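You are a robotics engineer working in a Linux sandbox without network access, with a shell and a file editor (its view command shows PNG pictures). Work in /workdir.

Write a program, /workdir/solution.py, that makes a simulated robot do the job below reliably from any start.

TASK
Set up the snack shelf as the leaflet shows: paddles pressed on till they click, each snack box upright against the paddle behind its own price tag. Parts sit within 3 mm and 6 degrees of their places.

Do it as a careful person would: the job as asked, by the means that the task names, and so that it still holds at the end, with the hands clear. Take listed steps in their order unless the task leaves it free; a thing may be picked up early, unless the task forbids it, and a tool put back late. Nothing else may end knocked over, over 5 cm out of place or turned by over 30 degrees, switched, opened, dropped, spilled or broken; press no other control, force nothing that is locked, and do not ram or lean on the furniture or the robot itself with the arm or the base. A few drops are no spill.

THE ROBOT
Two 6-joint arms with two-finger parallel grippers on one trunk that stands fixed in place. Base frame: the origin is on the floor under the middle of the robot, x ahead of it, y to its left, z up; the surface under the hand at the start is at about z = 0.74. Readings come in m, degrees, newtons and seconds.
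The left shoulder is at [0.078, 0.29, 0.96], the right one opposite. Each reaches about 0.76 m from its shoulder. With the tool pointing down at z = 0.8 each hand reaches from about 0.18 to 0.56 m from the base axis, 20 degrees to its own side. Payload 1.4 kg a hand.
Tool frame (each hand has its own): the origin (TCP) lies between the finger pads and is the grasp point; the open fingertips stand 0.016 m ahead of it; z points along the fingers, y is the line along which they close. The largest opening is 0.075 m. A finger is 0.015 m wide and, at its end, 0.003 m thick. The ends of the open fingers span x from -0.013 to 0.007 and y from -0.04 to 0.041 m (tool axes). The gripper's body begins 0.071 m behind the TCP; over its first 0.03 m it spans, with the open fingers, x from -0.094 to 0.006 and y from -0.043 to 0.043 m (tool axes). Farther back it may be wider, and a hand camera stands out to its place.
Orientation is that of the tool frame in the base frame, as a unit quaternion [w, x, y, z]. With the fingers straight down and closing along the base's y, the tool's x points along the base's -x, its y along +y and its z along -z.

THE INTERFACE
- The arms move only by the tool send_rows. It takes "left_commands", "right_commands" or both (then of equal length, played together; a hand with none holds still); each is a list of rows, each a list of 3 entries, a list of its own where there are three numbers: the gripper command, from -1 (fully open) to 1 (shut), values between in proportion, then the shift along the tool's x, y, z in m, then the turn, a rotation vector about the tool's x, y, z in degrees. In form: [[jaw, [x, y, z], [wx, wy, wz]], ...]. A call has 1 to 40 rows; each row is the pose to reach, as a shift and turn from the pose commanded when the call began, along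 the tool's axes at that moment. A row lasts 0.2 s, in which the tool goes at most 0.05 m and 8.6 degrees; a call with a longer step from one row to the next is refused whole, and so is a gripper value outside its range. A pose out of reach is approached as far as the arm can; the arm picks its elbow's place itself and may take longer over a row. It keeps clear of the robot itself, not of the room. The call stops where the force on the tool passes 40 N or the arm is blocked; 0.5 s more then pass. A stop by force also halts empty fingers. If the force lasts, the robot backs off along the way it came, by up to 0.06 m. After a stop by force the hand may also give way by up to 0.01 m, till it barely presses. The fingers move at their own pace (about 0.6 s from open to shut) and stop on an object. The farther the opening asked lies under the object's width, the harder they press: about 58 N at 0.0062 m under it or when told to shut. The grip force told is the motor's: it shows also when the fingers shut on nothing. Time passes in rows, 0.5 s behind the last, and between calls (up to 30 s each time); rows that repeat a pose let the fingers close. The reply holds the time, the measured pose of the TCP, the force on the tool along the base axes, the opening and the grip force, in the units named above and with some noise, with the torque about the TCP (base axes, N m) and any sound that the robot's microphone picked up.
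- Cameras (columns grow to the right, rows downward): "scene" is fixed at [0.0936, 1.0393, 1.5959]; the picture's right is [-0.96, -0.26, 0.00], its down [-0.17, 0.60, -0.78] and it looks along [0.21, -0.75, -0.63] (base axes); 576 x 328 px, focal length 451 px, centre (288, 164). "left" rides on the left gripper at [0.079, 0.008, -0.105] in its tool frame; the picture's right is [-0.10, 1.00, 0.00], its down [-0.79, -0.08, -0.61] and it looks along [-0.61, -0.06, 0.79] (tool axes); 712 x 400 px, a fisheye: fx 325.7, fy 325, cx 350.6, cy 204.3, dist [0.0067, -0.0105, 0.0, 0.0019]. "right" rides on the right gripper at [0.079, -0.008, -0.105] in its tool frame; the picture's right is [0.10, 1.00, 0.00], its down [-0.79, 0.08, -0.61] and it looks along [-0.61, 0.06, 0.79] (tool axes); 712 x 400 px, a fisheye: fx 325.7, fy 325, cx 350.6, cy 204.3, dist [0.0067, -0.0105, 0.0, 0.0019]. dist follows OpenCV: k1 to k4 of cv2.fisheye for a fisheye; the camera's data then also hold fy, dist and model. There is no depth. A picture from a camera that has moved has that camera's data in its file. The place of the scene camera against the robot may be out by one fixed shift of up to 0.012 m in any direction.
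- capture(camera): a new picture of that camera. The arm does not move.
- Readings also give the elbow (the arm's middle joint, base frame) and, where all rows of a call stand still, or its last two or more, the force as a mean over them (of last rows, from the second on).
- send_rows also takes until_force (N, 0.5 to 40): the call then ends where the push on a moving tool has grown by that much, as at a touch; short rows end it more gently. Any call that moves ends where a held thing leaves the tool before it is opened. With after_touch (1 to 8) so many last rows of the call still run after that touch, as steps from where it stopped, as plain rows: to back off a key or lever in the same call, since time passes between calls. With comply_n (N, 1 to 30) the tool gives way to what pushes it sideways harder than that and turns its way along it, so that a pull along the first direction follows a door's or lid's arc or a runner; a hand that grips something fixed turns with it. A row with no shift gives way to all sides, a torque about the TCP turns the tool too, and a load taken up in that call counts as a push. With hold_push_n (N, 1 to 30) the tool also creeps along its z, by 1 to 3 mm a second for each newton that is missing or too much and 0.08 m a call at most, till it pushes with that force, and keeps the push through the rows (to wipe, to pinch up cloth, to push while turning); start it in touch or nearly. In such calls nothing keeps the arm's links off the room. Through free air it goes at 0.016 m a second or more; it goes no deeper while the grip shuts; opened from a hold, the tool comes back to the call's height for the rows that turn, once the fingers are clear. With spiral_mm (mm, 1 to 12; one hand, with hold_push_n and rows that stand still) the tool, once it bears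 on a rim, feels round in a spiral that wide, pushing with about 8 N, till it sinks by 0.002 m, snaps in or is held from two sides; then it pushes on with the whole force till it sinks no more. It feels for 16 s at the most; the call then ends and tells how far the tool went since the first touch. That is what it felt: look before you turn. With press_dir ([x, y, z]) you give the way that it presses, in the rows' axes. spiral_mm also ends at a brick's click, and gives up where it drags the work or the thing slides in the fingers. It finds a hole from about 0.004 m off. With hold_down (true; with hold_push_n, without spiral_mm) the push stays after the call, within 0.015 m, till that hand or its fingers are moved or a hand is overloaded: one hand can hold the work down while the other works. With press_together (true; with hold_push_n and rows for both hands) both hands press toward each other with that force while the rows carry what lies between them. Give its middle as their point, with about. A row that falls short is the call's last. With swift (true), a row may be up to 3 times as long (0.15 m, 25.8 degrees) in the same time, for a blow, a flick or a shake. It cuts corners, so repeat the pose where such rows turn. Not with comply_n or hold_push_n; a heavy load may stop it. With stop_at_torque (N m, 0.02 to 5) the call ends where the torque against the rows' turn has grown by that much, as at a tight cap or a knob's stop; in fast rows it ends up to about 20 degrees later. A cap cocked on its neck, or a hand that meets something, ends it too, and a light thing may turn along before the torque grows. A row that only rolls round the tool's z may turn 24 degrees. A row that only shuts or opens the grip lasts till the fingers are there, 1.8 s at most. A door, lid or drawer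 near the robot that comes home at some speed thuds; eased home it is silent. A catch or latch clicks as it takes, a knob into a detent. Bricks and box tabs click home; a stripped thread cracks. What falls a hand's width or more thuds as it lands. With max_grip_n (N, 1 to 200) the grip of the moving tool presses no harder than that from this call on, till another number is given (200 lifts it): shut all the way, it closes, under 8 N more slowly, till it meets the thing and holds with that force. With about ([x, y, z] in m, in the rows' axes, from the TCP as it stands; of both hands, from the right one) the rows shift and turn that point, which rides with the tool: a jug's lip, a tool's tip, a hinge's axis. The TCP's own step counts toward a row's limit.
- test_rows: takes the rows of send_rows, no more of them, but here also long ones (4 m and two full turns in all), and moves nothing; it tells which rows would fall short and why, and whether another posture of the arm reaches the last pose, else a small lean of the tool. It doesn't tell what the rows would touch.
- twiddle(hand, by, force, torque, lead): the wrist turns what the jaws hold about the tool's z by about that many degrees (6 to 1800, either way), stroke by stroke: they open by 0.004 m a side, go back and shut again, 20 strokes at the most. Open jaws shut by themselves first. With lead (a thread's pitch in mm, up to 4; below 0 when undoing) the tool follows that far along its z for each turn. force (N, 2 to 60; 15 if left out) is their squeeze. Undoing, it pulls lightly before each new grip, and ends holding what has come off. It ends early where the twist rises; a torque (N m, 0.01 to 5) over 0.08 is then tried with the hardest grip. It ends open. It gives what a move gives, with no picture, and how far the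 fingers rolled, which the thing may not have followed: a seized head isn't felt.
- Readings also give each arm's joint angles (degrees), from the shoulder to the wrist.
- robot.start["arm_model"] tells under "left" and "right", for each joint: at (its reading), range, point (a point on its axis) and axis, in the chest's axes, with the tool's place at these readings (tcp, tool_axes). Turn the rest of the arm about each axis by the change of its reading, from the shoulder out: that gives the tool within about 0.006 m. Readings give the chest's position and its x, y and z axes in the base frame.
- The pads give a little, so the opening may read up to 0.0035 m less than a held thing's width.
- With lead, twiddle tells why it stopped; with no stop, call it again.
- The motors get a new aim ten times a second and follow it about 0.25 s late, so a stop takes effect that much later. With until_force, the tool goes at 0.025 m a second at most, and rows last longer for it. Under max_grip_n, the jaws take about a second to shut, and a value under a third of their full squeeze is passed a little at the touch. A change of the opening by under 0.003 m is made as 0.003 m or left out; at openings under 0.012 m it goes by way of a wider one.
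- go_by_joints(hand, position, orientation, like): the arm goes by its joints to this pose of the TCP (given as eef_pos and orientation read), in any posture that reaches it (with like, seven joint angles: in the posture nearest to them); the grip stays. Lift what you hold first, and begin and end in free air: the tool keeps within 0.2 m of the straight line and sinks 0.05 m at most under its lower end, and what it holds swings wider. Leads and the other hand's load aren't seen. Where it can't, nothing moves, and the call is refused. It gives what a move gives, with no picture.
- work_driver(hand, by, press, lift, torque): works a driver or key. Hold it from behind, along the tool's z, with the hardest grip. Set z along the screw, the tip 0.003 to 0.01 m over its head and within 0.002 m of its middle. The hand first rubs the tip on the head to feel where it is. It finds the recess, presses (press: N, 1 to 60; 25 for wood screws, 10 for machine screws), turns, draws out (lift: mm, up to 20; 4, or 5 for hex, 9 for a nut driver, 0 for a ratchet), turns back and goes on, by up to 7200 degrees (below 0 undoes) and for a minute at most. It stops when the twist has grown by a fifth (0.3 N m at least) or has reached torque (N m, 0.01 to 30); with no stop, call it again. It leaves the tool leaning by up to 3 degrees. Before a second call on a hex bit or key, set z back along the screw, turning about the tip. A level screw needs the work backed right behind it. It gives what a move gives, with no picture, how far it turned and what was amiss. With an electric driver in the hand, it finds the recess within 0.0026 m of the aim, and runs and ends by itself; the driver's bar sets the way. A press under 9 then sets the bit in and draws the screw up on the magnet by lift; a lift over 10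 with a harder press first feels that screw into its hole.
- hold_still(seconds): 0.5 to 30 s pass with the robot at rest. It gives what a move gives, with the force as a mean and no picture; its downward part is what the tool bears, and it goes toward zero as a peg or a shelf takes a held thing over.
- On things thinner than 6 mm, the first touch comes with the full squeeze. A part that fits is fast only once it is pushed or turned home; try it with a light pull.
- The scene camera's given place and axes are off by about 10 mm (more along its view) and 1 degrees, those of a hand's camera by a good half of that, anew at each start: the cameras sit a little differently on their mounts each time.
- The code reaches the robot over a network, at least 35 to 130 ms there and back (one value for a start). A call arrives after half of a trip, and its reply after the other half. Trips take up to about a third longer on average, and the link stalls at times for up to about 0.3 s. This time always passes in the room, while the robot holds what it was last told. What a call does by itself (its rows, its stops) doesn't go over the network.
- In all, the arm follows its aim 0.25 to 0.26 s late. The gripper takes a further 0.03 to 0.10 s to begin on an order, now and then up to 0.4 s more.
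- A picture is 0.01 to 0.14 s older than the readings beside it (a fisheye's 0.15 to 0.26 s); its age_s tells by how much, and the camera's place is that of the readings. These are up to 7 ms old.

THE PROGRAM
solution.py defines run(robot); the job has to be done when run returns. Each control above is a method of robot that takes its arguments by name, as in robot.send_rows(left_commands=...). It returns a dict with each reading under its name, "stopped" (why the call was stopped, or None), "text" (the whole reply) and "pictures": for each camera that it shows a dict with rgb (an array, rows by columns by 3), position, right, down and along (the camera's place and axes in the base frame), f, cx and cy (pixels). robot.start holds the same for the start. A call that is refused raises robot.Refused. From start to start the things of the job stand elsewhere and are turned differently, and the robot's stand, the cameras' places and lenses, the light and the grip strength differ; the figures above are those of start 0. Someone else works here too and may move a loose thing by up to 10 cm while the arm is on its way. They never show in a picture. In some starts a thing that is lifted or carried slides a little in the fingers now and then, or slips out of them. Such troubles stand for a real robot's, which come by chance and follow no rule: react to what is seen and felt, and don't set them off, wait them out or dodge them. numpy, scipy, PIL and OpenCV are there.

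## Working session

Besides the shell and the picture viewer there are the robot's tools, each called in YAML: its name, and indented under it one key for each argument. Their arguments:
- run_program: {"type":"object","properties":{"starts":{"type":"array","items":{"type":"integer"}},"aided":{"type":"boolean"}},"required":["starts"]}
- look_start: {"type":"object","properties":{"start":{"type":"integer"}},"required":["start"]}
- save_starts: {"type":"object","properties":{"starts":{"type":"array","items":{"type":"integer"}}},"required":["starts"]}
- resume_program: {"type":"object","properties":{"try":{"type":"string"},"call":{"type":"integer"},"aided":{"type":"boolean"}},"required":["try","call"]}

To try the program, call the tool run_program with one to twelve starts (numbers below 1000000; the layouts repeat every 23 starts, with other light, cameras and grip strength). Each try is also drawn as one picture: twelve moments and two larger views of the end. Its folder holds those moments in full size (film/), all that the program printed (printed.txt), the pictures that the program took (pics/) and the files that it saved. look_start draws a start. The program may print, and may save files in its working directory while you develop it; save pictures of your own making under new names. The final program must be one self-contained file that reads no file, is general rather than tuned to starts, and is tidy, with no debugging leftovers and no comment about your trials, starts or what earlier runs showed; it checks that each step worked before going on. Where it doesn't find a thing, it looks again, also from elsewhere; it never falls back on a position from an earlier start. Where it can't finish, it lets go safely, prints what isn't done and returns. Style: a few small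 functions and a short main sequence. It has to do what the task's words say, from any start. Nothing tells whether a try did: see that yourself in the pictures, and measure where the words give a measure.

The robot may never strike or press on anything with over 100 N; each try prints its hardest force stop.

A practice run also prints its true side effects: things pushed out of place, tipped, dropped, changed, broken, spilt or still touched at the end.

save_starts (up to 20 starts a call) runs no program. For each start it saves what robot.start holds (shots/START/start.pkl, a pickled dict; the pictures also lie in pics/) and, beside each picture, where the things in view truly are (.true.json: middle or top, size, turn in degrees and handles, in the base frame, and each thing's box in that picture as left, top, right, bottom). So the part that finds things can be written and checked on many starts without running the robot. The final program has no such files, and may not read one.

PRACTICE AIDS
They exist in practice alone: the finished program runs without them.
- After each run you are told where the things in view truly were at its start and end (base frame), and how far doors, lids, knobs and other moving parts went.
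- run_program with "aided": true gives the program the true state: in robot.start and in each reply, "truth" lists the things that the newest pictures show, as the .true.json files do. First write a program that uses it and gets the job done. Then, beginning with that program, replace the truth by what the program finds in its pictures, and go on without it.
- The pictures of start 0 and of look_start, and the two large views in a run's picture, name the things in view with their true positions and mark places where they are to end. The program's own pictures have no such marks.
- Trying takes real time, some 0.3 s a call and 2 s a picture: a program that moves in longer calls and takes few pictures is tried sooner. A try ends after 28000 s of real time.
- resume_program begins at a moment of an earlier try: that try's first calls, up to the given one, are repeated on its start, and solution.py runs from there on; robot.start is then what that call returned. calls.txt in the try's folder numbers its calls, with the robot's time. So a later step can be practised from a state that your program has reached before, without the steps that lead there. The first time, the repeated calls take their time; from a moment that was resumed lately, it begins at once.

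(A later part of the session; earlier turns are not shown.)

```bash
cd /workdir; cat src/g_plan.py src/h_job.py
```

```text
# ---------------------------------------------------------------- choosing grips

REGRIP = 7


class Place:
    """Where a part may be put: a pose on a bearer, how far the part sinks in there, and the ways to enter it.

    An entry is the shift at which the part is offered, the height to which it sinks so, and the shift from there on.
    """

    def __init__(self, kind, bearer, local, depth=0, entries=((UPRIGHT, 0, UPRIGHT),)):
        self.kind, self.bearer, self.local, self.depth, self.entries, self.turn = kind, bearer, local, depth, entries, UPRIGHT

    def pose(self, shift=UPRIGHT):
        return (UPRIGHT if self.bearer is None else self.bearer.pose()) @ self.local @ shift @ self.turn

    def turned(self):
        """The same place for each way round that the part may be."""
        places = [copy.copy(self) for _ in self.kind.turns]
        for place, way in zip(places, self.kind.turns):
            place.turn = way
        return places

    def holds(self, part):
        """Whether the part sits here as it should."""
        middle = move(*part.shape.points.mean(0))
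        off = step_of(inv(self.pose() @ middle) @ part.pose() @ part.kind.turns @ middle)
        near = (norm(off[:, :3], axis=1) < (4 if self.depth else 2.2)) & (norm(off[:, 3:], axis=1) < 5)
        return part.known and part.bearer is self.bearer and near.any() and (part.latched or part.kind is not PADDLE)


class Planner:
    """Weighs all grips of both arms on a part, and the stops on the way at which it could be gripped anew."""

    def __init__(self, arms, part, failures):
        kind, self.arms, self.part, self.holder = part.kind, arms, part, part.bearer if part.bearer in arms else None
        self.grips, self.widths, self.openings, self.costs = kind.grips, kind.widths, kind.openings, kind.costs
        if self.holder:
            like = norm(step_of(part.local @ kind.grips), axis=1).argmin()
            self.grips = np.r_[self.grips, inv(part.local)[None]]
            self.widths, self.openings, self.costs = [np.r_[each, each[like]] for each in (self.widths, self.openings, self.costs)]
        self.solids = {arm: solids_round(arm, part) for arm in arms}
        self.blame = {arm: sum(5 * (norm(step_of(inv(grip) @ self.grips), axis=1) < 25) for *who, grip in failures if who == [arm, part])
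                      for arm in arms}

    def reach_costs(self, arm, poses, wanted=True):
        tools = poses[:, None] @ self.grips
        tilt = np.degrees(np.arccos(np.clip(-tools[..., 2, 2], -1, 1)))
        costs, some = np.full(tilt.shape, np.inf), (tilt < 76) & wanted
        spare = np.minimum(room(arm.joints_for(tools[some])), room(arm.joints_for(move(z=35) @ tools[some])) + 2)
        costs[some] = np.where(spare > 2, 5 * ramp(spare, 12, 2) ** 2, np.inf)
        return costs + (tilt / 45) ** 2 + self.costs + self.blame[arm] + ramp(poses[:, 1, 3:] * arm.side, 0, -300)

    def crowd_costs(self, arm, pose, solids, wanted, spare=100):
        costs, obstacles = np.full(len(self.grips), np.inf), Obstacles(solids + [(pose, self.part.shape.boxes)])
        if wanted.any():
            openings = np.minimum(self.openings, self.widths + spare)[wanted]
            balls = {opening: hand_balls(arm.side, opening) for opening in set(openings)}
            clear = obstacles.clearance(pose @ self.grips[wanted], np.array([balls[opening] for opening in openings]))
            costs[wanted] = np.where(clear > .5, 8 * ramp(clear, 6, .5) ** 2, np.inf)
        return costs

    def grip_costs(self, pose, spare=100):
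        """The cost of each grip of one arm and then of the other, with the part at this pose."""
        reach = [self.reach_costs(arm, pose[None])[0] for arm in self.arms]
        return np.concatenate([costs + self.crowd_costs(arm, pose, self.solids[arm], costs < np.inf, spare)
                               for arm, costs in zip(self.arms, reach)])

    @staticmethod
    def by_way_of(stops, ends):
        """The least cost from each grip and from each stop to an end."""
        for _ in range(3):
            from_stop = (stops + ends).min(1) + REGRIP
            ends = np.minimum(ends, (stops + from_stop[:, None]).min(0))
        return ends, from_stop

    def table_stops(self, starts, ends):
        """The free spots on the table that promise most."""
        poses, costs, spots = [], [], flat(*grid(range(240, 561, 40), range(-400, 401, 40), np.arange(0, 360 / len(self.part.kind.turns), 30)).T)
        obstacles = Obstacles(self.part.world.solids(np.eye(4), self.part))
        for rest, _ in self.part.kind.rests[:2]:
            outline = carry(rest, self.part.shape.points[::10]) * [1, 1, 0]
            free = spots[obstacles.distance(carry(spots, outline)).min((1, 2)) > 22] @ rest
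            alone = self.crowd_costs(self.arms[0], rest, [], np.ones(len(self.grips), bool))
            costs.append(np.hstack([self.reach_costs(arm, free, alone < np.inf) + alone for arm in self.arms]))
            poses.append(free)
        poses, costs = np.concatenate(poses), np.concatenate(costs)
        through = self.by_way_of(costs, starts)[1] + self.by_way_of(costs, ends)[1]
        chosen = []
        for first in self.by_way_of(costs, starts)[1] < self.by_way_of(costs, ends)[1], np.ones(len(poses), bool):
            chosen += [i for i in np.argsort(through + 1000 * ~first)[:60:3] if through[i] < np.inf]
        return [Place(self.part.kind, None, poses[i]) for i in set(chosen)]

    def plan(self, goal, stops=None):
        """The whole cost, and arm, grip and place for the next move."""
        if self.holder:
            starts = np.full(2 * len(self.grips), np.inf)
            starts[(self.arms.index(self.holder) + 1) * len(self.grips) - 1] = 0
        else:
            starts = self.grip_costs(self.part.pose())
        places = goal.turned()
        costs = 1.5 * np.array([self.grip_costs(place.pose(), 9) for place in places])
        ends, direct = costs.min(0), (starts + costs.min(0)).min()
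        if direct > REGRIP + 4 + starts.min() + ends.min() or direct == np.inf:
            stops = [way for stop in (self.table_stops(starts, ends) if stops is None else stops) for way in stop.turned()]
            if stops:
                at_stops = np.array([self.grip_costs(stop.pose()) + stop.depth / 4 for stop in stops])
                costs, places = np.r_[costs, at_stops + self.by_way_of(at_stops, ends)[1][:, None]], places + stops
        place, choice = np.unravel_index((costs + starts).argmin(), costs.shape)
        return (costs + starts).min(), self.arms[choice // len(self.grips)], choice % len(self.grips), places[place]


# ---------------------------------------------------------------- handling the parts

STOCK = {SHELF: 1, LEAFLET: 1, **dict.fromkeys(BOXES, 1), TRACK: 3, BLOCK: 1, **dict.fromkeys(TAGS, 1), DIVIDER: 2, RACK: 1, PADDLE: 3}
# Tool poses from which the left hand looks over its half of the table: x, y, z, heading, lean. The right mirrors them.
PARKED = (230, 450, 235, 0, 0)
VIEWS = [(265, 470, 220, 0, 0), (265, 260, 220, 0, 0), (290, 50, 220, -10, 0), (400, 20, 225, -10, 10), (490, 70, 240, -15, 22),
         (420, 240, 220, -50, 8), (390, 270, 220, 10, 6), (510, 280, 240, 0, 20), (490, 480, 240, 10, 20), (390, 500, 220, 10, 6)]
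IN_HAND = np.array([1, .15, 1, .3, 1.5, .3])


def view_pose(arm, view):
    x, y, z, heading, lean = view
    return tool_at((x, y * arm.side, z), heading * arm.side, lean)


class Job:
    def __init__(self, robot):
        self.world = World()
        self.arms = [Arm(robot, self.world, name) for name in SIDE]
        self.stock = {kind: [Thing(self.world, kind) for _ in range(count)] for kind, count in STOCK.items()}
        self.shelf, self.failures, self.random = self.stock[SHELF][0], [], np.random.default_rng(0)

    # -------------------------------------------- looking

    def park(self, but=None):
        for arm in self.arms:
            if arm is not but and norm(step_of(inv(view_pose(arm, PARKED)) @ arm.pose())) > 40:
                arm.travel(view_pose(arm, PARKED))

    def look_from(self, arm, views):
        self.park(arm)
        pictures = []
        for view in views:
            tool = arm.poses_at(arm.joints_along(view_pose(arm, view)))
            if Obstacles(solids_round(arm, arm.held)).clearance(tool[None], arm.balls())[0] > 5:
                arm.travel(tool)
                pictures.append(arm.look())
        return pictures

    def survey(self):
        """Calibrates the arms and cameras on the shelf, and finds all things."""
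        world, sets = self.world, []
        for arm in self.arms:
            arm.resume(arm.q)
        for arm in self.arms:
            sets.append(self.look_from(arm, VIEWS))
            calibrate_camera(world, sets[-1])
        pictures = sets[0] + sets[1]
        for picture in pictures:
            picture.forget()
        if any(find(world, [self.shelf], some) for some in sets):
            left = Chart(pictures).best_pictures(self.shelf)
            for least in .85, .75, .6:
                left = [picture for picture in left if picture.arm.drift(30) or not world.measure(picture, self.shelf, least, 4).good]
        if not self.take_stock(pictures):
            self.look_again()

    def take_stock(self, pictures):
        """Looks for what is missing; tells whether all is found."""
        for _ in range(2):
            for things in self.stock.values():
                missing = [thing for thing in things if not thing.known]
                if missing:
                    find(self.world, missing, pictures)
        show_stock(self, pictures)
        return all(thing.known for things in self.stock.values() for thing in things if thing.kind not in HOLDERS)

    def look_again(self, near=None):
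        """Looks from other places, first round the point near, and drops and finds anew what has moved."""
        log('LOOK AGAIN', near)
        for reach in [330] * (near is not None) + [np.inf]:
            views, pictures = VIEWS + self.random.uniform(-1, 1, (len(VIEWS), 5)) * [25, 50, 10, 20, 6] + [10, 0, -10, 0, 6], []
            for arm in self.arms:
                some = [view for view in views if near is None or norm([view[0] + 60 - near[0], view[1] * arm.side - near[1]]) < reach]
                pictures += self.look_from(arm, some) if some else []
            chart = Chart(pictures)
            for thing in self.world.things:
                if thing.bearer is None:
                    thing.loosen(ON_TABLE)
                    thing.known = confirm(self.world, thing, chart, 2, 1) > .45
            if self.take_stock(pictures):
                break

    def spot(self, picture, thing):
        """Measures a thing that may have shifted a little; tells whether the picture agrees with it."""
        world, free = self.world, IN_HAND if thing.bearer in self.arms else ON_TABLE
        thing.loosen(free * (.05 if thing.bearer in world.things else .3))
        fit = world.fit(picture, thing)
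        for enough, wider in (.85, 4), (.6, 10):
            if fit.support < enough:
                state = world.state()
                thing.loosen(free * wider + .5)
                wide = world.fit(picture, thing, 3)
                if wide.support > max(fit.support + .08, .55):
                    fit = wide
                else:
                    world.restore(state)
        if fit.support > .55:
            world.learn(picture, thing, fit)
        note(picture, thing, fit)
        return fit.support > .5 or fit.amount < 15

    def watch(self, arm, *targets):
        """Takes a picture and refines the estimates by it; the first target has to be in its place."""
        arm.check_grip()
        picture, tool = arm.look(), arm.pose()[:3, 3]
        others = [thing for thing in self.world.things if thing not in (*targets, arm.held) and thing.kind not in (LEAFLET, *HOLDERS)]
        for thing in sorted(others, key=lambda thing: norm(thing.pose()[:3, 3] - tool) - 150 * (thing is self.shelf))[:2]:
            note(picture, thing, self.world.measure(picture, thing, .75, 1))  # KEEP
        found = [self.spot(picture, thing) for thing in dict.fromkeys([*targets, arm.held]) if thing]
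        if targets and not found[0]:
            raise Missing(targets[0])

    # -------------------------------------------- handling

    def take(self, arm, part, grip):
        """Grips the part and lifts it; tells whether it is in the hand."""
        kind = part.kind

        def tool(height):
            return move(z=height) @ part.pose() @ kind.grips[grip]

        depth = carry(part.pose(), part.shape.corners)[..., 2].max() - tool(0)[2, 3] + 16
        self.park(arm)
        arm.opening, arm.squeeze = kind.openings[grip], 200
        arm.travel(tool(depth + 35))
        self.watch(arm, part)
        for _ in range(4):
            arm.settle(tool(depth + 5))
            self.watch(arm, part)
            off = step_of(inv(tool(depth + 5)) @ arm.pose())
            log('hover miss', off)
            if abs(off[1]) < 1.5 and norm(off) < 4:
                break
        arm.slide(tool(0), 8)
        off = step_of(inv(arm.pose()) @ tool(0))
        if norm(off) < 9:
            arm.set_fingers(0, kind.force)
        log('grip', off, arm.gap, arm.reply[arm.name + '_gripper_force'])
        if not -4.5 < arm.gap - kind.widths[grip] < 2.5:
            arm.set_fingers(kind.openings[grip])
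            arm.lift(depth + 35)
            return False
        arm.held, arm.grasp, arm.clicked = part, arm.gap, False
        part.put(arm, pose_of(off * [1, 0, 1, 0, 1, 0]) @ inv(kind.grips[grip]), IN_HAND * 1.5 + .3)
        arm.lift(25, 5)
        self.watch(arm)
        return True

    @staticmethod
    def miss(part, pose):
        """How far the part's lower corners are beside their places at this pose, and how high above them."""
        corners = carry(pose, part.shape.corners.reshape(-1, 3))
        low = corners[corners[:, 2] < corners[:, 2].min() + 1]
        off = carry(part.pose() @ inv(pose), low) - low
        return norm(off[:, :2], axis=1).max(), off[:, 2].max()

    def sink(self, arm, pose, end):
        """Lets the held part down to the height end over the pose, feeling round where it is held up."""
        part = arm.held
        while (height := self.miss(part, pose)[1]) > end + 3:
            aim = max(height - 10, end - 4)
            arm.slide(arm.bringing(pose, aim), 2)
            stuck = self.miss(part, pose)[1]
            log('sink', aim, step_of(inv(pose) @ part.pose()), stuck)
            if stuck > max(aim + 2.5, end + 3):
                arm.feel_round(arm.bringing(pose, stuck - 1), part.pose()[:3, 3])
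                log('felt', step_of(inv(pose) @ part.pose()), self.miss(part, pose)[1])
                if self.miss(part, pose)[1] > max(stuck - 2, end + 3):
                    return False
        return True

    def lower(self, arm, place):
        """Brings the held part down into its place; tells whether it got there."""
        part, targets = arm.held, [] if place.bearer is None else [self.shelf, place.bearer]
        offer, level, nudge = max(place.entries, key=lambda entry: room(arm.joints_for(arm.bringing(place.pose(entry[0])))))
        catch, leeway = 2 * (part.kind is PADDLE and place.depth > 0), 1.5 if targets else 6
        self.park(arm)
        arm.travel(arm.bringing(place.pose(offer), place.depth + 30))
        self.watch(arm, *targets)
        for attempt in range(6):
            for close in range(3):
                arm.settle(arm.bringing(place.pose(offer), place.depth + 6))
                if attempt + close == 0:
                    self.watch(arm, *targets)
                log('above', step_of(inv(place.pose(offer)) @ part.pose()), np.array(self.miss(part, place.pose(offer))))
                if self.miss(part, place.pose(offer))[0] < leeway:
                    break
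            if self.sink(arm, place.pose(offer), level + catch) and level:
                arm.slide(arm.bringing(place.pose(nudge), level), 3)
                log('nudged', step_of(inv(place.pose()) @ part.pose()))
                self.sink(arm, place.pose(nudge), 0)
            self.watch(arm, *targets)
            aside, height = self.miss(part, place.pose())
            log('  seen', step_of(inv(place.pose()) @ part.pose()), np.array([aside, height]))
            if height < 4 + catch and (place.depth or aside < leeway + .8):
                socket = place.pose(move(0, 3))[:3, 3]
                part.latched = catch and (arm.clicked or any(arm.press(socket, force) for force in (14, 19, 24, 29, 34)))
                if part.latched or not catch:
                    return True
            arm.lift(max(place.depth + 8 - height, 3), 5)
        return False

    def let_go(self, arm, place):
        part, arm.held = arm.held, None
        if place.depth:
            part.put(place.bearer, place.local @ place.turn, [.5, .5, .3, .4, .4, .5])
        else:
            spot = move(*place.pose()[:3, 3])
            off = step_of(inv(spot) @ part.pose() @ inv(place.pose()) @ spot) * ON_TABLE
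            part.put(place.bearer, place.local @ place.turn @ inv(place.pose()) @ spot @ pose_of(off) @ inv(spot) @ place.pose(), ON_TABLE * 1.5 + .1)
        arm.relax()
        arm.set_fingers(min(75, arm.gap + 12))
        arm.lift(carry(part.pose(), part.shape.corners)[..., 2].max() - arm.pose()[2, 3] + 35, 8)
        self.watch(arm, part)
        log('released', step_of(inv(place.pose()) @ part.pose()))

    # -------------------------------------------- the steps

    def filled(self, goal):
        return any(goal.holds(part) for part in self.stock[goal.kind])

    def plan(self, goal, goals):
        """The cheapest next move toward the goal: cost, arm, grip, place and part."""
        spare = [part for part in self.stock[goal.kind] if part.located() and not any(other.holds(part) for other in goals)]
        spare = [part for part in spare if part.bearer in self.arms] or spare
        slots = [other for other in goals if other is not goal
                 and all(norm((part.pose() - other.pose())[:3, 3]) > 10 for part in self.world.things)]
        stops = slots if goal.kind in (DIVIDER, *TAGS) else None
        plans = [(*Planner(self.arms, part, self.failures).plan(goal, stops), part) for part in spare]
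        return min(plans, key=lambda plan: plan[0], default=[np.inf])

    def advance(self, goal, goals):
        """Makes one move toward the goal."""
        cost, *plan = self.plan(goal, goals)
        if cost == np.inf:
            return self.look_again()
        arm, grip, place, part = plan
        log('PLAN', part.kind.name, round(cost, 1), arm.name, arm.held is None and part.kind.widths[grip], 'to', place.pose()[:3, 3])
        if not arm.held:
            if not self.take(arm, part, grip):
                self.failures.append((arm, part, part.kind.grips[grip]))
        elif self.lower(arm, place):
            self.let_go(arm, place)
        else:
            self.failures.append((arm, part, inv(part.local)))

    def fill(self, goals):
        """Does one step of the leaflet, the hardest place first; returns the places that are still empty."""
        goal = None
        for _ in range(9 * len(goals)):
            empty = [goal for goal in goals if not self.filled(goal)]
            if not empty:
                break
            checkpoint(self)
            if goal not in empty:
                held = [arm.held.kind for arm in self.arms if arm.held]  # DEV
                empty = [goal for goal in empty if goal.kind in held] or empty  # DEV
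                goal = max(empty, key=lambda goal: np.nan_to_num(self.plan(goal, goals)[0], posinf=0))
            try:
                self.advance(goal, goals)
            except Missing as missing:
                thing = missing.args[0]
                log('MISSING', thing.kind.name)
                near, thing.known = thing.pose()[:2, 3], False
                self.look_again(near)
        return [goal for goal in goals if not self.filled(goal)]

    def steps(self):
        """The places of each step of the leaflet."""
        corner_first = [(move(18 * side) @ turn(1, 12 * side) @ move(-25 * side), 11, move(5 * side)) for side in (-1, 1)]
        against_paddle = [(move(0, -8), 4, move(0, 3))]
        return [[Place(TRACK, self.shelf, move(x, 5, 12.5), 8) for x in LANES],
                [Place(PADDLE, track, move(0, 61, 13.5), 16) for track in self.stock[TRACK]],
                [Place(DIVIDER, self.shelf, move(x, 5, 12.5), 36.5) for x in GUIDES],
                [Place(kind, self.shelf, move(x, -87, 13), 17, corner_first) for kind, x in zip(TAGS, LANES)],
                [Place(kind, self.shelf, move(x, 35, 26), 0, against_paddle) for kind, x in zip(BOXES, LANES)]]
```

```bash
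cd /workdir; cat dev/tail.py dev/x6.py dev/build.py dev/ed.py dev/ov.py lg dev/g1.py dev/off.py dev/f1.py; python3 tab.py; nproc; free -m; df -h . | tail -1
```

```text
# ================================================================ DEV
import pickle, time, os
np.set_printoptions(precision=1, suppress=True, linewidth=190)
class Dev: limit=750; secs=1900; t0=None; calls=0; pic=None; fits=[]; n=0; obs=[]; f=None; truth=None
def log(*a):
    if Dev.f: print(f'[{Dev.calls}]', *[round(float(x),2) if isinstance(x,(float,np.floating)) else x for x in a], file=Dev.f, flush=True)
def force(arm): return np.array(arm.reply[arm.name+'_wrist_force']), [l for l in arm.reply['text'].split('\n') if 'sound' in l.lower() or 'click' in l]
def overlay(p,fits):
    im=cv2.resize(p.rgb,None,fx=2,fy=2,interpolation=cv2.INTER_CUBIC)
    for F in fits:
        if hasattr(F,'matched'):
            for u,m in zip(p.project(carry(F.pose,F.edge[0])),F.matched): cv2.circle(im,tuple(np.round((u+.5)*32-8).astype(int).tolist()),16,(0,255,0) if m else (255,0,0),-1,cv2.LINE_AA,4)
    return im
def note(p,t,F):
    if not Dev.f: return
    if p is not Dev.pic: Dev.pic,Dev.fits=p,[]
    Dev.fits.append(F); cv2.imwrite(f'o{Dev.calls:04}.jpg',overlay(p,Dev.fits)[:,:,::-1],[1,80])
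    log('    fit',t.kind.name,f'{F.support:.2f} n{F.amount:.0f} s{F.surprise:.1f}')
    pickle.dump((Dev.calls,t.kind.name,t.bearer is p.arm,p.arm.name,p.gap,p.arm.mount(),p.arm.table_colour,p.focal,p.centre,p.dist,F.guess,F.doubt,F.others,F.pose,F.support),open('obs.pkl','ab'))
def show_stock(job,pictures):
    if not Dev.f: return
    for k,ts in job.stock.items():
        for t in ts: log('STOCK',k.name,*((t.pose()[:3,3],round(yaw_of(t.pose())),np.array(t.note)*100) if t in job.world.things else ['MISSING']))
    for a in job.arms: log('ERR',a.errors[OFFSET],a.errors[SAG],a.errors[GIVE],a.errors[BASE],a.errors[MOUNT])
class P(pickle.Pickler):
    def persistent_id(s,o): return 'robot' if isinstance(o,Count) else ('kind',o.name) if isinstance(o,Kind) and o in STOCK else None
def checkpoint(*state):
    if not Dev.f: return
    for a in state[0].arms: a.reply={k:v for k,v in a.reply.items() if k!='pictures'}
    P(open(f'c{Dev.calls:04}.pkl','wb')).dump(state); log('CHECKPOINT')
def recall(path,robot):
    class U(pickle.Unpickler):
        def persistent_load(s,i): return robot if i=='robot' else [k for k in STOCK if k.name==i[1]][0]
        def find_class(s,m,n): return globals()[n] if n in globals() and not m.startswith('numpy') else super().find_class(m,n)
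    Dev.calls=int(path[-8:-4]); return U(open(path,'rb')).load()
class Cut(BaseException): pass
class Count:
    def __init__(s,r): s._r,s.start,s.Refused=r,r.start,r.Refused; Dev.f=open('log.txt','w')
    def __getattr__(s,n):
        def g(**k):
            Dev.t0=Dev.t0 or time.time()
            if Dev.calls>=Dev.limit or time.time()-Dev.t0>Dev.secs: log('CUT OFF'); raise Cut()
            Dev.calls+=1; r=getattr(s._r,n)(**k); Dev.truth=r.get('truth') or Dev.truth
            t=[l for l in r['text'].split('\n') if not l.startswith(('left_','right_','time_s','chest','left joints allow','right joints allow','stops so far')) and l.strip() and n!='capture']
            if t: log('      text',' / '.join(t)[:260])
            return r
        return g
def run(robot):
    job=Job(Count(robot)); job.survey()
    for goals in job.steps():
        empty=job.fill(goals); log('STEP DONE',len(empty),time.process_time())
        if empty: break
    job.park()
import glob,sys,os
src=''.join(open(f).read() for f in sorted(glob.glob('/workdir/src/[a-z]_*.py')))+open('/workdir/dev/tail.py').read()
if not os.path.exists('/workdir/dev/sol.py') or open('/workdir/dev/sol.py').read()!=src: open('/workdir/dev/sol.py','w').write(src)
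if __name__=='__main__': open('/workdir/solution.py','w').write("import sys; sys.path.insert(0,'/workdir/dev')\nimport sol\nfrom sol import *\n"+open(sys.argv[1]).read())
def sub(path,*pairs):
    path='/workdir/src/'+path; s=open(path).read()
    for a,b in pairs:
        assert s.count(a)==1,(path,a,s.count(a))
        s=s.replace(a,b)
    open(path,'w').write(s)
def between(path,a,b,new):
    path='/workdir/src/'+path; s=open(path).read(); i=s.index(a); j=s.index(b,i) if b else len(s)
    open(path,'w').write(s[:i]+new+s[j:])
import sys,glob,cv2
from vw import grid
d=glob.glob(f'/workdir/runs/{sys.argv[1]}*')[0]; cols=int(sys.argv[3]); f=float(sys.argv[4]); c=eval(sys.argv[5]) if len(sys.argv)>5 else (0,0,712,400); ims=[]
for k in eval(sys.argv[2]):
    im=cv2.imread(f'{d}/o{k:04}.jpg')[2*c[1]:2*c[3],2*c[0]:2*c[2],::-1].copy(); cv2.putText(im,str(k),(5,30),0,1,(255,0,255),2); ims.append(im)
grid(ims,cols,f=f/2)
#!/bin/bash
# lg RUN [from] [to] [exclude]
d=$(ls -d /workdir/runs/$1* | head -1)
awk -v a=${2:-0} -v b=${3:-99999} '{n=substr($1,2)+0; if(n>=a&&n<=b) print}' $d/log.txt | grep -v '^\[[0-9]*\]     [a-z]* *[a-z]* *\[' | grep -Ev "${4:-CHECKP}" | sed 's/array(//g; s/, \[\])//; s/  */ /g' | cut -c1-200
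from off import *
import sys,p1
class R:
    def __init__(s,n): s.start=pickle.load(open(f'/workdir/shots/{n}/start.pkl','rb'))
for n in eval(sys.argv[1]):
    job=Job(R(n)); t0=time.time(); out=[]
    for k,c,M in p1.layout(n):
        k={'block':'tag block','tag':c+' tag','box':c+' box'}.get(k,k); t=[t for t in job.stock[KINDS[k]] if not t.known][0]; t.local=M; t.known=True
    for goals in job.steps():
        for _ in goals:
            empty=[g for g in goals if not job.filled(g)]
            goal=max(empty,key=lambda goal: np.nan_to_num(job.plan(goal,goals)[0],posinf=0)); o=''; c=job.plan(goal,goals)[0]
            for leg in range(4):
                cc,*pl=job.plan(goal,goals)
                if cc==np.inf: break
                a,j,pl,t=pl; tl=np.degrees(np.arccos(-(pl.pose()@t.kind.grips[j])[2,2])); o+=a.name[0].upper()+f'{t.kind.widths[j]}'+(f'/{tl:.0f}' if tl>45 else ''); t.bearer=pl.bearer; t.local=pl.local@pl.turn; t.latched=True
                if job.filled(goal): break
            out.append(f'{o}:{c:.0f}')
    print(n,*out,f'{time.time()-t0:.0f}s',flush=True)
"""offline helpers"""
import build
from sol import *
import sol, pickle, time, sv
from vw import grid as sheet
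np.set_printoptions(precision=1,suppress=True,linewidth=190)
LYING=move(0,37.5,13)@turn(0,90)
def truepose(t):
    M=move(t['centre'][0]*1e3,t['centre'][1]*1e3,round(t['foot_top_z'][0]*1e3-740))@turn(2,t['yaw'])
    return M@LYING if t['tilt']>45 and 'paddle' in t['name'] else M
def load(n):
    w=World(); st=pickle.load(open(f'/workdir/shots/{n}/start.pkl','rb')); arms={h:Linkage(w,h,st) for h in SIDE}; P=[]; tr={}
    for l in sv.pics(n):
        a=arms[l[1]]; a.q,a.aim,a.gap=l[3:6]
        for t in l[7]: tr[(t['name'],tuple(np.round(t['centre'],2)))]=t
        if l[2]=='survey': P.append(Picture(a,l[6]))
    return w,arms,P,[(t['name'],truepose(t)) for t in tr.values()]
def draw(p,fits,f=1.5,crop=None,g=1):
    im=cv2.resize((255*(p.rgb/255.)**g).astype(np.uint8),None,fx=f,fy=f,interpolation=cv2.INTER_CUBIC)
    for F in fits:
        if not hasattr(F,'matched'): continue
        for u,m in zip(p.project(carry(F.pose,F.edge[0])),F.matched): cv2.circle(im,tuple(np.round((u+.5)*f*16-8).astype(int).tolist()),12,(0,255,0) if m else (255,0,0),-1,cv2.LINE_AA,4)
    return im if crop is None else im[int(crop[1]*f):int(crop[3]*f),int(crop[0]*f):int(crop[2]*f)]
KINDS={k.name:k for k in [SHELF,RACK,BLOCK,TRACK,PADDLE,DIVIDER]+TAGS+BOXES}
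def kind(nm):
    if nm=='tag block': return nm
    for k in('track','paddle','divider','shelf'):
        if nm.endswith(k): return k
    for k in('tag','box'):
        if nm.endswith(k): return nm.split()[0]+' '+k
def start(n):
    w,arms,P,tr=load(n)
    for a in arms.values():
        ps=[p for p in P if p.arm is a]; a.q,a.aim=ps[-1].q,ps[-1].aim; calibrate_camera(w,ps)
    for p in P: p.forget()
    sh=Thing(w,SHELF); ok=find(w,[sh],P[:10])
    todo=Chart(P).best_pictures(sh)
    for least in (.85,.75,.6):
        for p in list(todo):
            p.arm.drift(30)
            if w.measure(p,sh,least,4).good: todo.remove(p)
    return w,arms,P,tr,sh
def fitdims(make,d,keys,obs,iters=4,prior=2.):
    """obs: (picture, guess, doubt, others)"""
    d=dict(d); d0=dict(d); poses=[o[1] for o in obs]
    for it in range(iters):
        S=make(d); Sd=[make({**d,k:d[k]+.02},like=S) for k in keys]; H=np.eye(len(keys))/prior**2; g=H@np.array([d0[k]-d[k] for k in keys]); sup=[]
        for p,guess,doubt,others in obs:
            F=Fit(p,S,guess,doubt,others)
            if F.support<.4: continue
            sup.append(F.support); px,nrm,_=p.lines(F.pose,*F.edge); sp=2 if it<iters-2 else 1; off,st=p.nearest_edges(px,nrm,F.colour,sp); eye=inv(F.pose)[:3,3]
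            J=np.array([((p.project(carry(F.pose,s.outline(eye)[0][F.seen]))-px)*nrm).sum(1)/.02 for s in Sd]).T; A=F.slopes(); w=F.weight*st/(1+(off/(.8*sp))**2)**2
            Pi=inv(doubt); so=step_of(inv(guess)@F.pose); AA=A.T@(A*w[:,None])+Pi; AJ=A.T@(J*w[:,None]); ga=A.T@(w*off)-Pi@so
            H+=J.T@(J*w[:,None])-AJ.T@np.linalg.solve(AA,AJ); g+=J.T@(w*off)-AJ.T@np.linalg.solve(AA,ga)
        for k,x in zip(keys,np.linalg.solve(H,g)): d[k]=round(float(d[k]+1.3*x),2)
    print({k:d[k] for k in keys},'sd',np.sqrt(np.diag(inv(H))).round(2).tolist(),len(sup),round(np.mean(sup),3),flush=True); return d
def obs_of(w,p,t,extra=np.zeros(6)):
    guess,sl=w.view(p,t); return p,guess,sl@w.doubt@sl.T+MODEL_ERROR+np.diag(extra)**2,w.solids(inv(p.camera()),t)
from off import *
import sys
for n in eval(sys.argv[1]):
    t0=time.time(); w,arms,P,tr,sh=start(n); out=[]
    for k,c in [(LEAFLET,1)]+[(b,1) for b in BOXES]+[(TRACK,3),(BLOCK,1)]+[(b,1) for b in TAGS]+[(DIVIDER,2),(RACK,1),(PADDLE,3)]:
        sol.DEBUG=len(sys.argv)>2 and k.name in sys.argv[2]
        if not find(w,[Thing(w,k) for _ in range(c)],P): out.append('MISS '+k.name)
    G=sh.pose()@inv([M for k,M in tr if kind(k)=='shelf'][0]); D=[M for k,M in tr if kind(k)=='divider']; R=(D[0]+D[1])/2; R[2,3]=0
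    for t in w.things:
        c=[G@M@T for k,M in tr+[('rack',R)] if (kind(k) or k)==t.kind.name for T in t.kind.turns]
        e=step_of(inv(np.array(c))@t.pose()) if c else np.zeros((1,6)); e=e[norm(e,axis=1).argmin()]
        out.append(f'{t.kind.name[:2]}{t.note[1]*100:.0f}'+(f'!({norm(e[:3]):.0f},{norm(e[3:]):.0f})' if norm(e)>7 else ''))
    print(n,step_of(inv(sh.pose())@G@sh.pose())[[0,1,5]],*out,f'{time.time()-t0:.0f}s',flush=True)
    pickle.dump((w,arms,P) if not [p.forget() for p in P][0] else 0,open(f'/tmp/w{n}.pkl','wb'))
 0 S463,4@-90 T387,244@104 T246,70@154 T606,259@48 D496,-168@-85 D500,-212@-85 P675,-221@33t90z753 P589,-316@-72 P409,-291@-98 K279,-228@-106 y336,411@-74 r465,372@-108 g404,-392@-63  z0=0.74 
 1 S520,57@-89 T312,310@159 T540,285@-105 T597,404@-104 D485,-143@-76 D495,-186@-76 P670,-322@-59 P467,-309@-102 P533,-304@-85 K366,-275@-74 y447,505@-98 r554,520@153 g331,-382@-155  z0=0.74 
 2 S495,-3@-90 T346,206@84 T578,316@-2 T255,366@-172 D372,-193@-75 D383,-236@-75 P700,-305@-104 P609,-283@-74 P447,-422@-110t90z753 K405,-315@-90 y450,317@-81 r421,416@-55 g270,-388@-68  z0=0.74 
 3 S529,-57@-94 T331,62@-131 T641,200@-27 T521,210@3 D492,-234@-91 D491,-278@-91 P669,-333@-83 P535,-344@-97 P543,-454@-84 K345,-354@-53 y439,408@-69 r449,304@-106 g460,-436@-115  z0=0.74 
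 4 S490,-90@-87 T483,136@-67 T642,-99@175 T297,214@176 D517,-278@-88 D518,-322@-88 P743,-378@-61 P537,-385@-66 P504,-499@-64 K399,-417@-82 y490,246@88 r631,208@-122 g389,-511@9  z0=0.74 
 5 S418,-92@-172 T234,196@137 T643,325@13 T603,149@139 D492,-236@-88 D493,-280@-88 P655,-312@-103 P536,-398@-67 P449,-448@-88 K325,-340@-95 y459,265@131 r469,424@82 g352,-427@-89  z0=0.74 
 6 S518,-10@-86 T335,-59@164 T289,193@-55 T508,220@-127 D488,-236@-118 D467,-275@-118 P699,-398@-57 P602,-318@-77 P590,-494@-117 K440,-374@-81 y363,383@-79 r498,348@-178 g429,-472@-111  z0=0.74 
 7 S461,107@-96 T347,353@112 T581,358@82 T565,481@101 D508,-87@-77 D518,-130@-77 P676,-269@137t90z753 P589,-224@-73 P543,-360@143t90z753 K474,-224@-84 y357,539@-82 r527,568@-5 g341,-278@-123  z0=0.74 
 8 S471,-111@-95 T278,-102@174 T502,119@75 T435,218@-74 D520,-299@-84 D525,-343@-84 P660,-442@-68t90z753 P551,-420@-59 P494,-446@-88 K351,-371@-80 y428,352@-118 r517,341@-107 g452,-527@-159  z0=0.74 
 9 S493,-131@5 T318,46@-88 T581,242@-172 T311,209@7 D457,-279@-101 D448,-322@-101 P637,-305@37t90z753 P541,-402@1t90z753 P529,-505@-109 K448,-406@-95 y448,293@-80 r507,328@-90 g428,-542@-60  z0=0.74 
10 S425,123@-92 T399,372@120 T289,624@67 T219,344@176 D497,-52@-86 D501,-96@-86 P685,-188@177t90z753 P552,-214@-100 P449,-309@-130 K378,-201@-105 y341,498@-93 r424,481@173 g363,-323@-67  z0=0.74 
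11 S462,-104@173 T584,65@86 T356,178@13 T724,248@111 D597,-252@-91 D597,-296@-91 P641,-453@-111 P561,-420@-62 P420,-528@-92 K336,-378@-79 y435,306@22 r507,328@-90 g483,-397@-78  z0=0.74 
12 S508,-134@14 T573,89@-85 T557,186@-106 T459,418@76 D458,-298@-87 D461,-342@-87 P637,-388@14t90z753 P483,-430@-105 P522,-505@-77 y412,276@-83 r483,299@8 g421,-524@41  z0=0.74 {'divider rack'}
13 S494,-62@-84 T521,173@86 T332,21@170 T653,278@-175 D457,-256@-93 D455,-300@-93 P600,-322@-88 P596,-392@-92 P564,-473@-53 K455,-365@-90 y341,393@-54 r396,273@-97 g479,-493@-78  z0=0.74 
14 S493,94@-89 T424,316@118 T619,362@-29 T377,445@-80 D444,-89@-96 D439,-133@-96 P620,-172@-91 P566,-227@-72 P653,-287@-105 K445,-227@-90 y378,560@-56 r476,593@-23 g353,-320@-119  z0=0.74 
15 S524,43@-86 T545,244@-75 T327,144@12 T304,361@-79 D483,-150@-81 D490,-194@-81 P785,-196@-61 P660,-251@99t90z753 P628,-338@-62 K455,-265@-90 y405,491@-113 r614,432@-71 g371,-356@-42  z0=0.74 
16 S550,13@-74 T305,147@-15 T471,246@-76 T476,352@-94 D408,-190@-98 D402,-234@-98 P623,-348@-124 P553,-273@-111 P573,-434@-118 K449,-325@-93 y353,336@-96 r608,384@-91 g447,-465@56  z0=0.74 
17 S539,-48@-92 T519,142@85 T487,216@-90 T273,178@29 D451,-231@-82 D457,-274@-82 P640,-438@-130t90z753 P617,-347@-93 P454,-493@-89 K416,-361@-87 y527,292@-118 r643,389@94 g311,-430@60  z0=0.74 
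18 S524,143@-71 T288,158@-171 T419,378@-121 T559,510@-11 D593,-58@-99 D587,-102@-99 P633,-207@88t90z753 P517,-196@-107 P549,-333@-94t90z753 K342,-141@-89 y313,492@-4 r467,519@-109 g385,-338@147  z0=0.74 
19 S441,-41@-92 T587,-98@7 T264,-66@-157 T352,171@64 D350,-223@-96 D346,-267@-96 P613,-414@45t90z753 P566,-305@-126 P509,-456@-89 y465,281@-120 r549,306@-55 g394,-463@-80  z0=0.74 {'divider rack'}
20 S477,54@-100 T409,243@-91 T420,307@-93 T274,499@-32 D378,-142@-95 D374,-186@-95 P630,-263@-70 P571,-196@-87 P528,-380@-161t90z753 K415,-270@-84 y418,390@-115 r472,505@-63 g314,-295@-115  z0=0.74 
21 S477,5@-92 T491,203@-105 T259,212@159 T435,324@-95 D385,-190@-93 D382,-233@-93 P629,-326@117t90z753 P454,-306@-95 P503,-433@-135t90z753 y392,464@162 r573,415@-57 g339,-434@-134  z0=0.74 {'divider rack'}
22 S470,48@-89 T280,312@-2 T239,-18@-47 T295,540@-25 D519,-145@-86 D523,-189@-86 P594,-273@72t90z753 P498,-260@-108 P560,-379@-104 K402,-269@-95 y427,383@-78 r460,529@167 g420,-410@-66  z0=0.74 
23 S463,4@-90 T387,244@104 T246,70@154 T606,259@48 D496,-168@-85 D500,-212@-85 P675,-221@33t90z753 P589,-316@-72 P409,-291@-98 K278,-228@-106 y336,411@-74 r465,371@-108 g404,-392@-63  z0=0.74 
24 S520,57@-89 T312,310@159 T540,285@-105 T597,404@-104 D485,-143@-76 D495,-186@-76 P670,-322@-59 P467,-309@-102 P533,-304@-85 K366,-275@-74 y447,505@-98 r554,520@153 g331,-382@-155  z0=0.74 
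2
               total        used        free      shared  buff/cache   available
Mem:            3984         260        3808          13          79        3724
Swap:              0           0           0
/dev/vda        252G  3.4G   78G   5% /
```

View /workdir/start0/pics/000_scene.png

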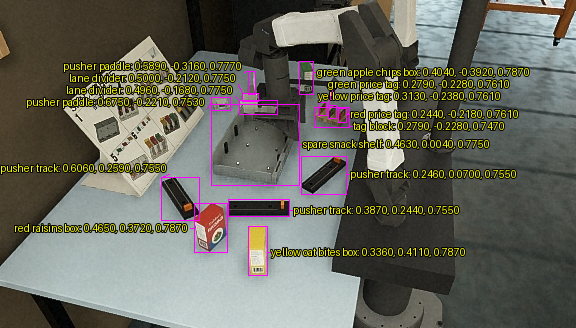

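```bash
cd /workdir; ls runs/021_start0 | grep -v '^o0' | head -50; ./lg 021_start0 0 340 "CHECKP|fit |settle" | head -150
```

```text
c0044.pkl
c0053.pkl
c0061.pkl
c0074.pkl
c0086.pkl
c0096.pkl
c0105.pkl
c0118.pkl
c0127.pkl
c0141.pkl
c0150.pkl
c0158.pkl
c0170.pkl
c0181.pkl
c0194.pkl
c0202.pkl
c0216.pkl
c0243.pkl
c0301.pkl
c0320.pkl
c0362.pkl
c0404.pkl
c0446.pkl
c0488.pkl
c0530.pkl
c0572.pkl
c0614.pkl
c0657.pkl
c0699.pkl
c0741.pkl
c0783.pkl
c0825.pkl
c0867.pkl
c0909.pkl
c0951.pkl
c0993.pkl
c1035.pkl
c1077.pkl
c1119.pkl
calls.txt
film
film.png
log.txt
obs.pkl
pics
printed.txt
solution.py
[44] STOCK shelf [441.9 0. 0.1] -90 [119. 89.]
[44] STOCK leaflet [686.6 61. 0. ] -91 [109. 84.]
[44] STOCK yellow box [317.6 409.7 -0. ] 105 [109. 86.]
[44] STOCK red box [446.8 368.6 -0. ] 71 [103. 73.]
[44] STOCK green box [ 383. -397. -0.] 116 [114. 81.]
[44] STOCK track [368.2 240.8 0. ] 104 [125. 94.]
[44] STOCK track [588.7 252.2 -0. ] 47 [123. 90.]
[44] STOCK track [225.3 65.9 0. ] 154 [122. 94.]
[44] STOCK tag block [ 256.3 -231.9 0. ] 74 [120. 86.]
[44] STOCK yellow tag [ 292.1 -241.3 4. ] 74 [110. 79.]
[44] STOCK red tag [ 221.7 -221.8 4. ] 74 [102. 78.]
[44] STOCK green tag [ 257.7 -231. 4. ] 74 [95. 76.]
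[44] STOCK divider [ 478.7 -216.2 4. ] 95 [112. 89.]
[44] STOCK divider [ 474.8 -172.3 4. ] 95 [110. 85.]
[44] STOCK rack MISSING
[44] STOCK paddle [ 566.1 -320.8 -0. ] -72 [120. 87.]
[44] STOCK paddle [ 631.3 -195.2 13. ] 32 [119. 85.]
[44] STOCK paddle [ 386.8 -295.1 -0. ] -98 [111. 79.]
[44] ERR [-0.4 0.4 1.6 4. -2.1 1.9] [ 0. -0.3 1.1 1. ] [-0.3 -0. -0. -0.1 -0.1 -0.1] [-1.1 -0.2 0.3] [-2.2 1. -6.4 -0.7 0.2 -0.3]
[44] ERR [-0.8 -0.2 2.1 3.4 -1.1 -0.8] [ 0. -0.2 1.2 1.1] [-0.4 -0.1 -0. -0.1 -0.1 -0.2] [-1.7 -0.5 0. ] [ 5.3 -2.6 14.3 -0.3 0.6 -0.2]
[44] PLAN track 9.9 left 42 to [447.1 -89.9 12.7]
[49] hover miss [ 1.8 -0.2 1.4 -0.2 0.4 0.1]
[50] text left hand out of reach, approached as far as the arm can: row 2 (row 2: the arm would meet the robot's body; short by 0.008 m and 1.0 degrees)
[51] grip [ 6.5 -0.4 29.6 0.4 -0.3 -0.1] 60.0 0.0
[53] PLAN track 10.4 left 42 to [446.8 -89.9 12.6]
[57] hover miss [ 0.2 0.1 1. -0.2 -0.1 0.1]
[59] grip [ 0.3 2. -0.6 -0.3 -0.1 0.1] 41.0 58.1
[61] PLAN track 20.9 left False to [446.8 -89.9 12.6]
[65] above [-2.9 -1.2 8.3 0.1 0.8 -0.2] [3.3 8.8]
[66] above [-2. -2.2 8.4 -0.7 0.5 -0.1] [2.9 9.7]
[67] above [-0.5 -1.6 12.7 -0.5 -0.1 0.1] [ 1.7 13.3]
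[68] sink 3.27 [-0.1 -0.6 5.5 -0.1 -0. 0.1] 5.68
[69] sink -4 [ 1.4 0. 1.4 0.1 -0.3 -0.1] 1.63
[70] seen [ 0.6 1. 1.8 0.4 -0.3 -0.1] [1.3 2.5]
[74] released [-0.1 -0.2 -0.3 0. -0.1 -0.1]
[74] PLAN track 13.5 left 42 to [240. 280. 0.]
[78] hover miss [-6.7 -1.4 -6.3 0.5 -1.2 -0.1]
[80] hover miss [-3.1 -0.9 -3.8 0.2 -0.6 -0.1]
[82] hover miss [-1.5 -0.6 -1.2 0.4 -0.3 0. ]
[84] grip [-1.4 0.1 -0.9 0.4 -0.2 0.1] 41.0 58.5
[86] PLAN track 13.1 left False to [240. 360. 0.]
[90] above [-1.7 -0.1 5.1 -0.1 0.5 0.1] [1.8 5.5]
[91] sink -4 [-3.4 1. -0.6 0.4 0.7 0.1] 0.22
[92] seen [-3. 1.2 -0.4 0.4 0.6 0.1] [3.4 0.5]
[96] released [-3.2 1.5 0. 0. 0. 0. ]
[96] PLAN track 6.0 left 42 to [447.2 -0.7 12.6]
[101] hover miss [-0.6 0.1 0.3 0. -0.2 0.1]
[103] grip [-2.1 -1. -0.8 0.2 0. 0. ] 41.0 58.2
[105] PLAN track 5.1 left False to [447.1 -0.6 12.6]
[109] above [-2.3 -2.7 9.3 -0.4 0.7 -0.1] [ 3.6 10.2]
[110] above [-1.2 -1.2 11.3 -0.2 0.1 0.2] [ 2. 11.7]
[111] above [-1. -2.2 12.8 -0.2 0.3 -0.1] [ 2.4 13.3]
[112] sink 3.28 [ 0.4 0.6 6.9 -0.1 -0.2 0.1] 6.89
[113] felt [ 0.5 1.5 1.3 0.2 0.7 -0.1] 1.84
[114] seen [-0.3 0.6 0.7 0.2 0.7 -0.1] [0.7 1.2]
[118] released [-0.2 0.5 0.1 -0.1 0. -0.2]
[118] PLAN track 13.4 left 42 to [560. 280. 0.]
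[122] hover miss [ 8.8 -5.4 9.2 1. 1.5 -0.3]
[124] hover miss [-1.9 0.2 -0.9 -0. -0.1 0.3]
[125] grip [ 7.3 -2.9 9.7 0.9 1.2 -0.1] 60.0 0.1
[127] PLAN track 14.6 left 42 to [560. 280. 0.]
[131] hover miss [-6.5 2.2 -9.6 -0.2 -0.7 0.3]
[133] hover miss [-6.3 3.2 -7.3 -0.6 -1. 0.3]
[135] hover miss [-4.7 1.7 -4. -0.5 -0.4 -0.1]
[137] hover miss [-2.2 1. -2.3 -0.3 -0.2 0.3]
[139] grip [ 3.6 2. 1.4 -0.2 0.2 -0.1] 41.0 58.0
[141] PLAN track 13.8 left False to [560. 280. 0.]
[145] above [ 2.8 0.6 -0.1 0.2 -0.5 -0.2] [3.1 0.4]
[146] seen [ 2.8 0.6 -0.2 0.2 -0.5 -0.2] [3.2 0.3]
[150] released [ 2.8 0.7 -0. 0. -0. -0.2]
[150] PLAN track 6.2 left 42 to [447.8 89.2 12.4]
[154] hover miss [-0.8 -0.1 -2.4 -0.2 -0.1 -0.1]
[156] grip [ 0.3 -2.3 4.4 0.7 -0.1 -0.3] 41.0 58.0
[158] PLAN track 1.1 left False to [447.6 88.8 12.4]
[162] above [ 2.6 2.7 16.8 0.6 -0.4 -0.1] [ 3.9 17.8]
[163] above [ 0.6 -0.1 12.7 -0.1 0.1 0.1] [ 0.7 12.9]
[164] sink 2.95 [ 0.4 -1. 3.2 -0.3 0.2 -0.3] 3.65
[165] sink -4 [ 0.4 -0.8 -0. -0.1 0.1 -0.4] 0.07
[166] seen [-0.2 -0.3 0.3 -0. 0.1 -0.2] [0.7 0.3]
[170] released [-1.1 -0.3 0.2 -0.3 -0.3 -0.2]
[170] STEP DONE 0 48.19
[170] PLAN paddle 3.5 right 54 to [507.6 89.7 25.5]
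[175] hover miss [-3.1 -1.4 -2.8 0.7 -0.3 0.1]
[177] hover miss [-1.3 -0.9 -1.5 0.4 -0.2 -0. ]
[179] grip [-1.9 -0.7 -0.6 0. -0.3 -0.2] 53.0 57.9
[181] PLAN paddle 2.9 right False to [507.6 89.7 25.5]
[185] above [ 3. -2. 18.6 -0.3 -0.1 0.2] [ 3.5 18.8]
[186] above [ 0.3 -0.8 14. -0.2 -0.2 -0.1] [ 0.7 14.1]
[187] sink 4.14 [ 0.7 -0.8 3.1 -0.1 -0.3 0. ] 3.22
[188] seen [ 0.9 -0.5 2.9 0.6 -0.3 -0. ] [1. 3.1]
[190] text heard: snap
[194] released [ 0.4 -0.3 -0. 0.2 0.1 0.1]
[194] PLAN paddle 1.5 right 54 to [508.9 -1.7 25.7]
[198] hover miss [-2.5 -0.1 0.1 0.3 -0.1 0.4]
[200] grip [-0.2 -1. 0.5 0.3 -0.5 0.1] 53.0 57.5
[202] PLAN paddle 1.3 right False to [509. -1.7 25.7]
[206] above [ 1.5 0.3 22.3 0.1 0.2 0.3] [ 1.8 22.4]
[207] above [ 0.8 -1.6 16.5 -0.5 -0.4 -0.2] [ 1.7 16.9]
[208] above [ 1.5 -0.6 15.1 -0.2 -0. 0.2] [ 1.6 15.2]
[209] sink 5.17 [ 1.3 -0.8 4.8 -0.2 -0. -0. ] 4.91
[210] seen [ 0.8 -0.8 4.8 0.1 -0.1 0.2] [1.1 4.9]
[212] text heard: snap
[216] released [-0. -0.5 0.2 0.1 -0.1 0.1]
[216] PLAN paddle 30.4 right 24 to [ 578.8 -247.5 13. ]
[217] text stopped in row 11 (right hand): the force on the tool passed its limit at 43 N (the readings are from after the stop); the commanded pose is now the measured one
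[221] MISSING paddle
[221] LOOK AGAIN [ 642.2 -195.3]
[243] STOCK shelf [442.5 -1.5 0.5] -90 [119. 89.]
[243] STOCK leaflet [685.2 62.5 0. ] -91 [109. 84.]
[243] STOCK yellow box [318. 409.1 -0.1] 105 [109. 86.]
[243] STOCK red box [447.3 368.1 -0.1] 71 [103. 73.]
[243] STOCK green box [ 382.7 -398.5 -0.1] 116 [114. 81.]
[243] STOCK track [448. -1.3 12.9] -90 [125. 94.]
[243] STOCK track [447.1 88.9 12.7] -90 [123. 90.]
[243] STOCK track [447.5 -91.5 13.1] -90 [122. 94.]
[243] STOCK tag block [ 256.2 -232. 0. ] 74 [120. 86.]
[243] STOCK yellow tag [ 291.6 -241.7 4. ] 74 [110. 79.]
[243] STOCK red tag [ 221.2 -222.5 4. ] 74 [102. 78.]
[243] STOCK green tag [ 257.4 -231.9 4. ] 74 [95. 76.]
[243] STOCK divider [ 478.5 -216.8 4.1] 95 [112. 89.]
[243] STOCK divider [ 474.7 -173.1 4. ] 95 [110. 85.]
[243] STOCK rack [ 477.1 -196. -0. ] 95 [90. 75.]
[243] STOCK paddle [508.4 88.4 25.4] -90 [120. 87.]
[243] STOCK paddle [ 727.3 -206.2 13. ] 29 [114. 85.]
[243] STOCK paddle [508.7 -1.5 25.9] -90 [111. 79.]
[243] ERR [-0.5 -0.3 0.4 4.5 -2.1 1.7] [ 0.1 -0.1 0.7 0.6] [-0.4 -0. -0.1 -0.1 -0.1 -0.1] [-1.3 -0.3 -3.6] [-2. 1.5 -6.1 -0.5 0.1 -0.3]
[243] ERR [-0.9 -0.2 1. 3.8 -1.2 -0.9] [ 0. -0.1 0.8 0.5] [-0.5 -0.1 -0.1 -0.1 -0.1 -0.2] [-2.6 -1. -1.5] [ 5.6 -2.5 14.4 -0.3 0.5 -0.3]
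[243] PLAN paddle 30.8 right 24 to [ 538.8 -327.5 13. ]
[245] MISSING paddle
[245] LOOK AGAIN [ 727.3 -206.2]
[259] STOCK shelf [441.7 -1.8 0.5] -90 [119. 89.]
[259] STOCK leaflet MISSING
[259] STOCK yellow box [320.7 409.3 -0.1] 105 [109. 86.]
[259] STOCK red box [447.2 368.1 -0.1] 71 [103. 73.]
[259] STOCK green box [ 383.2 -398.3 -0.1] 116 [114. 81.]
[259] STOCK track [447.2 -1.6 12.9] -90 [125. 94.]
[259] STOCK track [446.2 88.7 12.7] -90 [123. 90.]
[259] STOCK track [446.8 -91.8 13.2] -90 [122. 94.]
[259] STOCK tag block [ 256.2 -232.1 0. ] 74 [120. 86.]
[259] STOCK yellow tag [ 291.6 -241.8 4. ] 74 [110. 79.]
[259] STOCK red tag [ 221.1 -222.7 4. ] 74 [102. 78.]
[259] STOCK green tag [ 257.3 -232. 4. ] 74 [95. 76.]
[259] STOCK divider [ 478.5 -216.8 4.1] 95 [112. 89.]
[259] STOCK divider [ 474.6 -172.9 4. ] 95 [110. 85.]
[259] STOCK rack [ 476.9 -195.7 -0. ] 95 [90. 75.]
[259] STOCK paddle [507.5 88.2 25.5] -90 [120. 87.]
[259] STOCK paddle MISSING
[259] STOCK paddle [507.9 -1.7 25.9] -90 [111. 79.]
[259] ERR [-0.5 -0.3 0.4 4.5 -2.1 1.7] [ 0.1 -0.1 0.8 0.6] [-0.4 -0. -0.1 -0.1 -0.1 -0.1] [-1.4 -0.2 -3.7] [-2. 1.5 -6.1 -0.5 0.1 -0.3]
[259] ERR [-0.9 -0.2 1.2 3.9 -1.2 -1. ] [ 0. -0.2 0.8 0.6] [-0.4 -0.1 -0.1 -0.1 -0.1 -0.2] [-2.8 -1.4 -1.6] [ 5.6 -2.5 14.4 -0.3 0.5 -0.3]
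```

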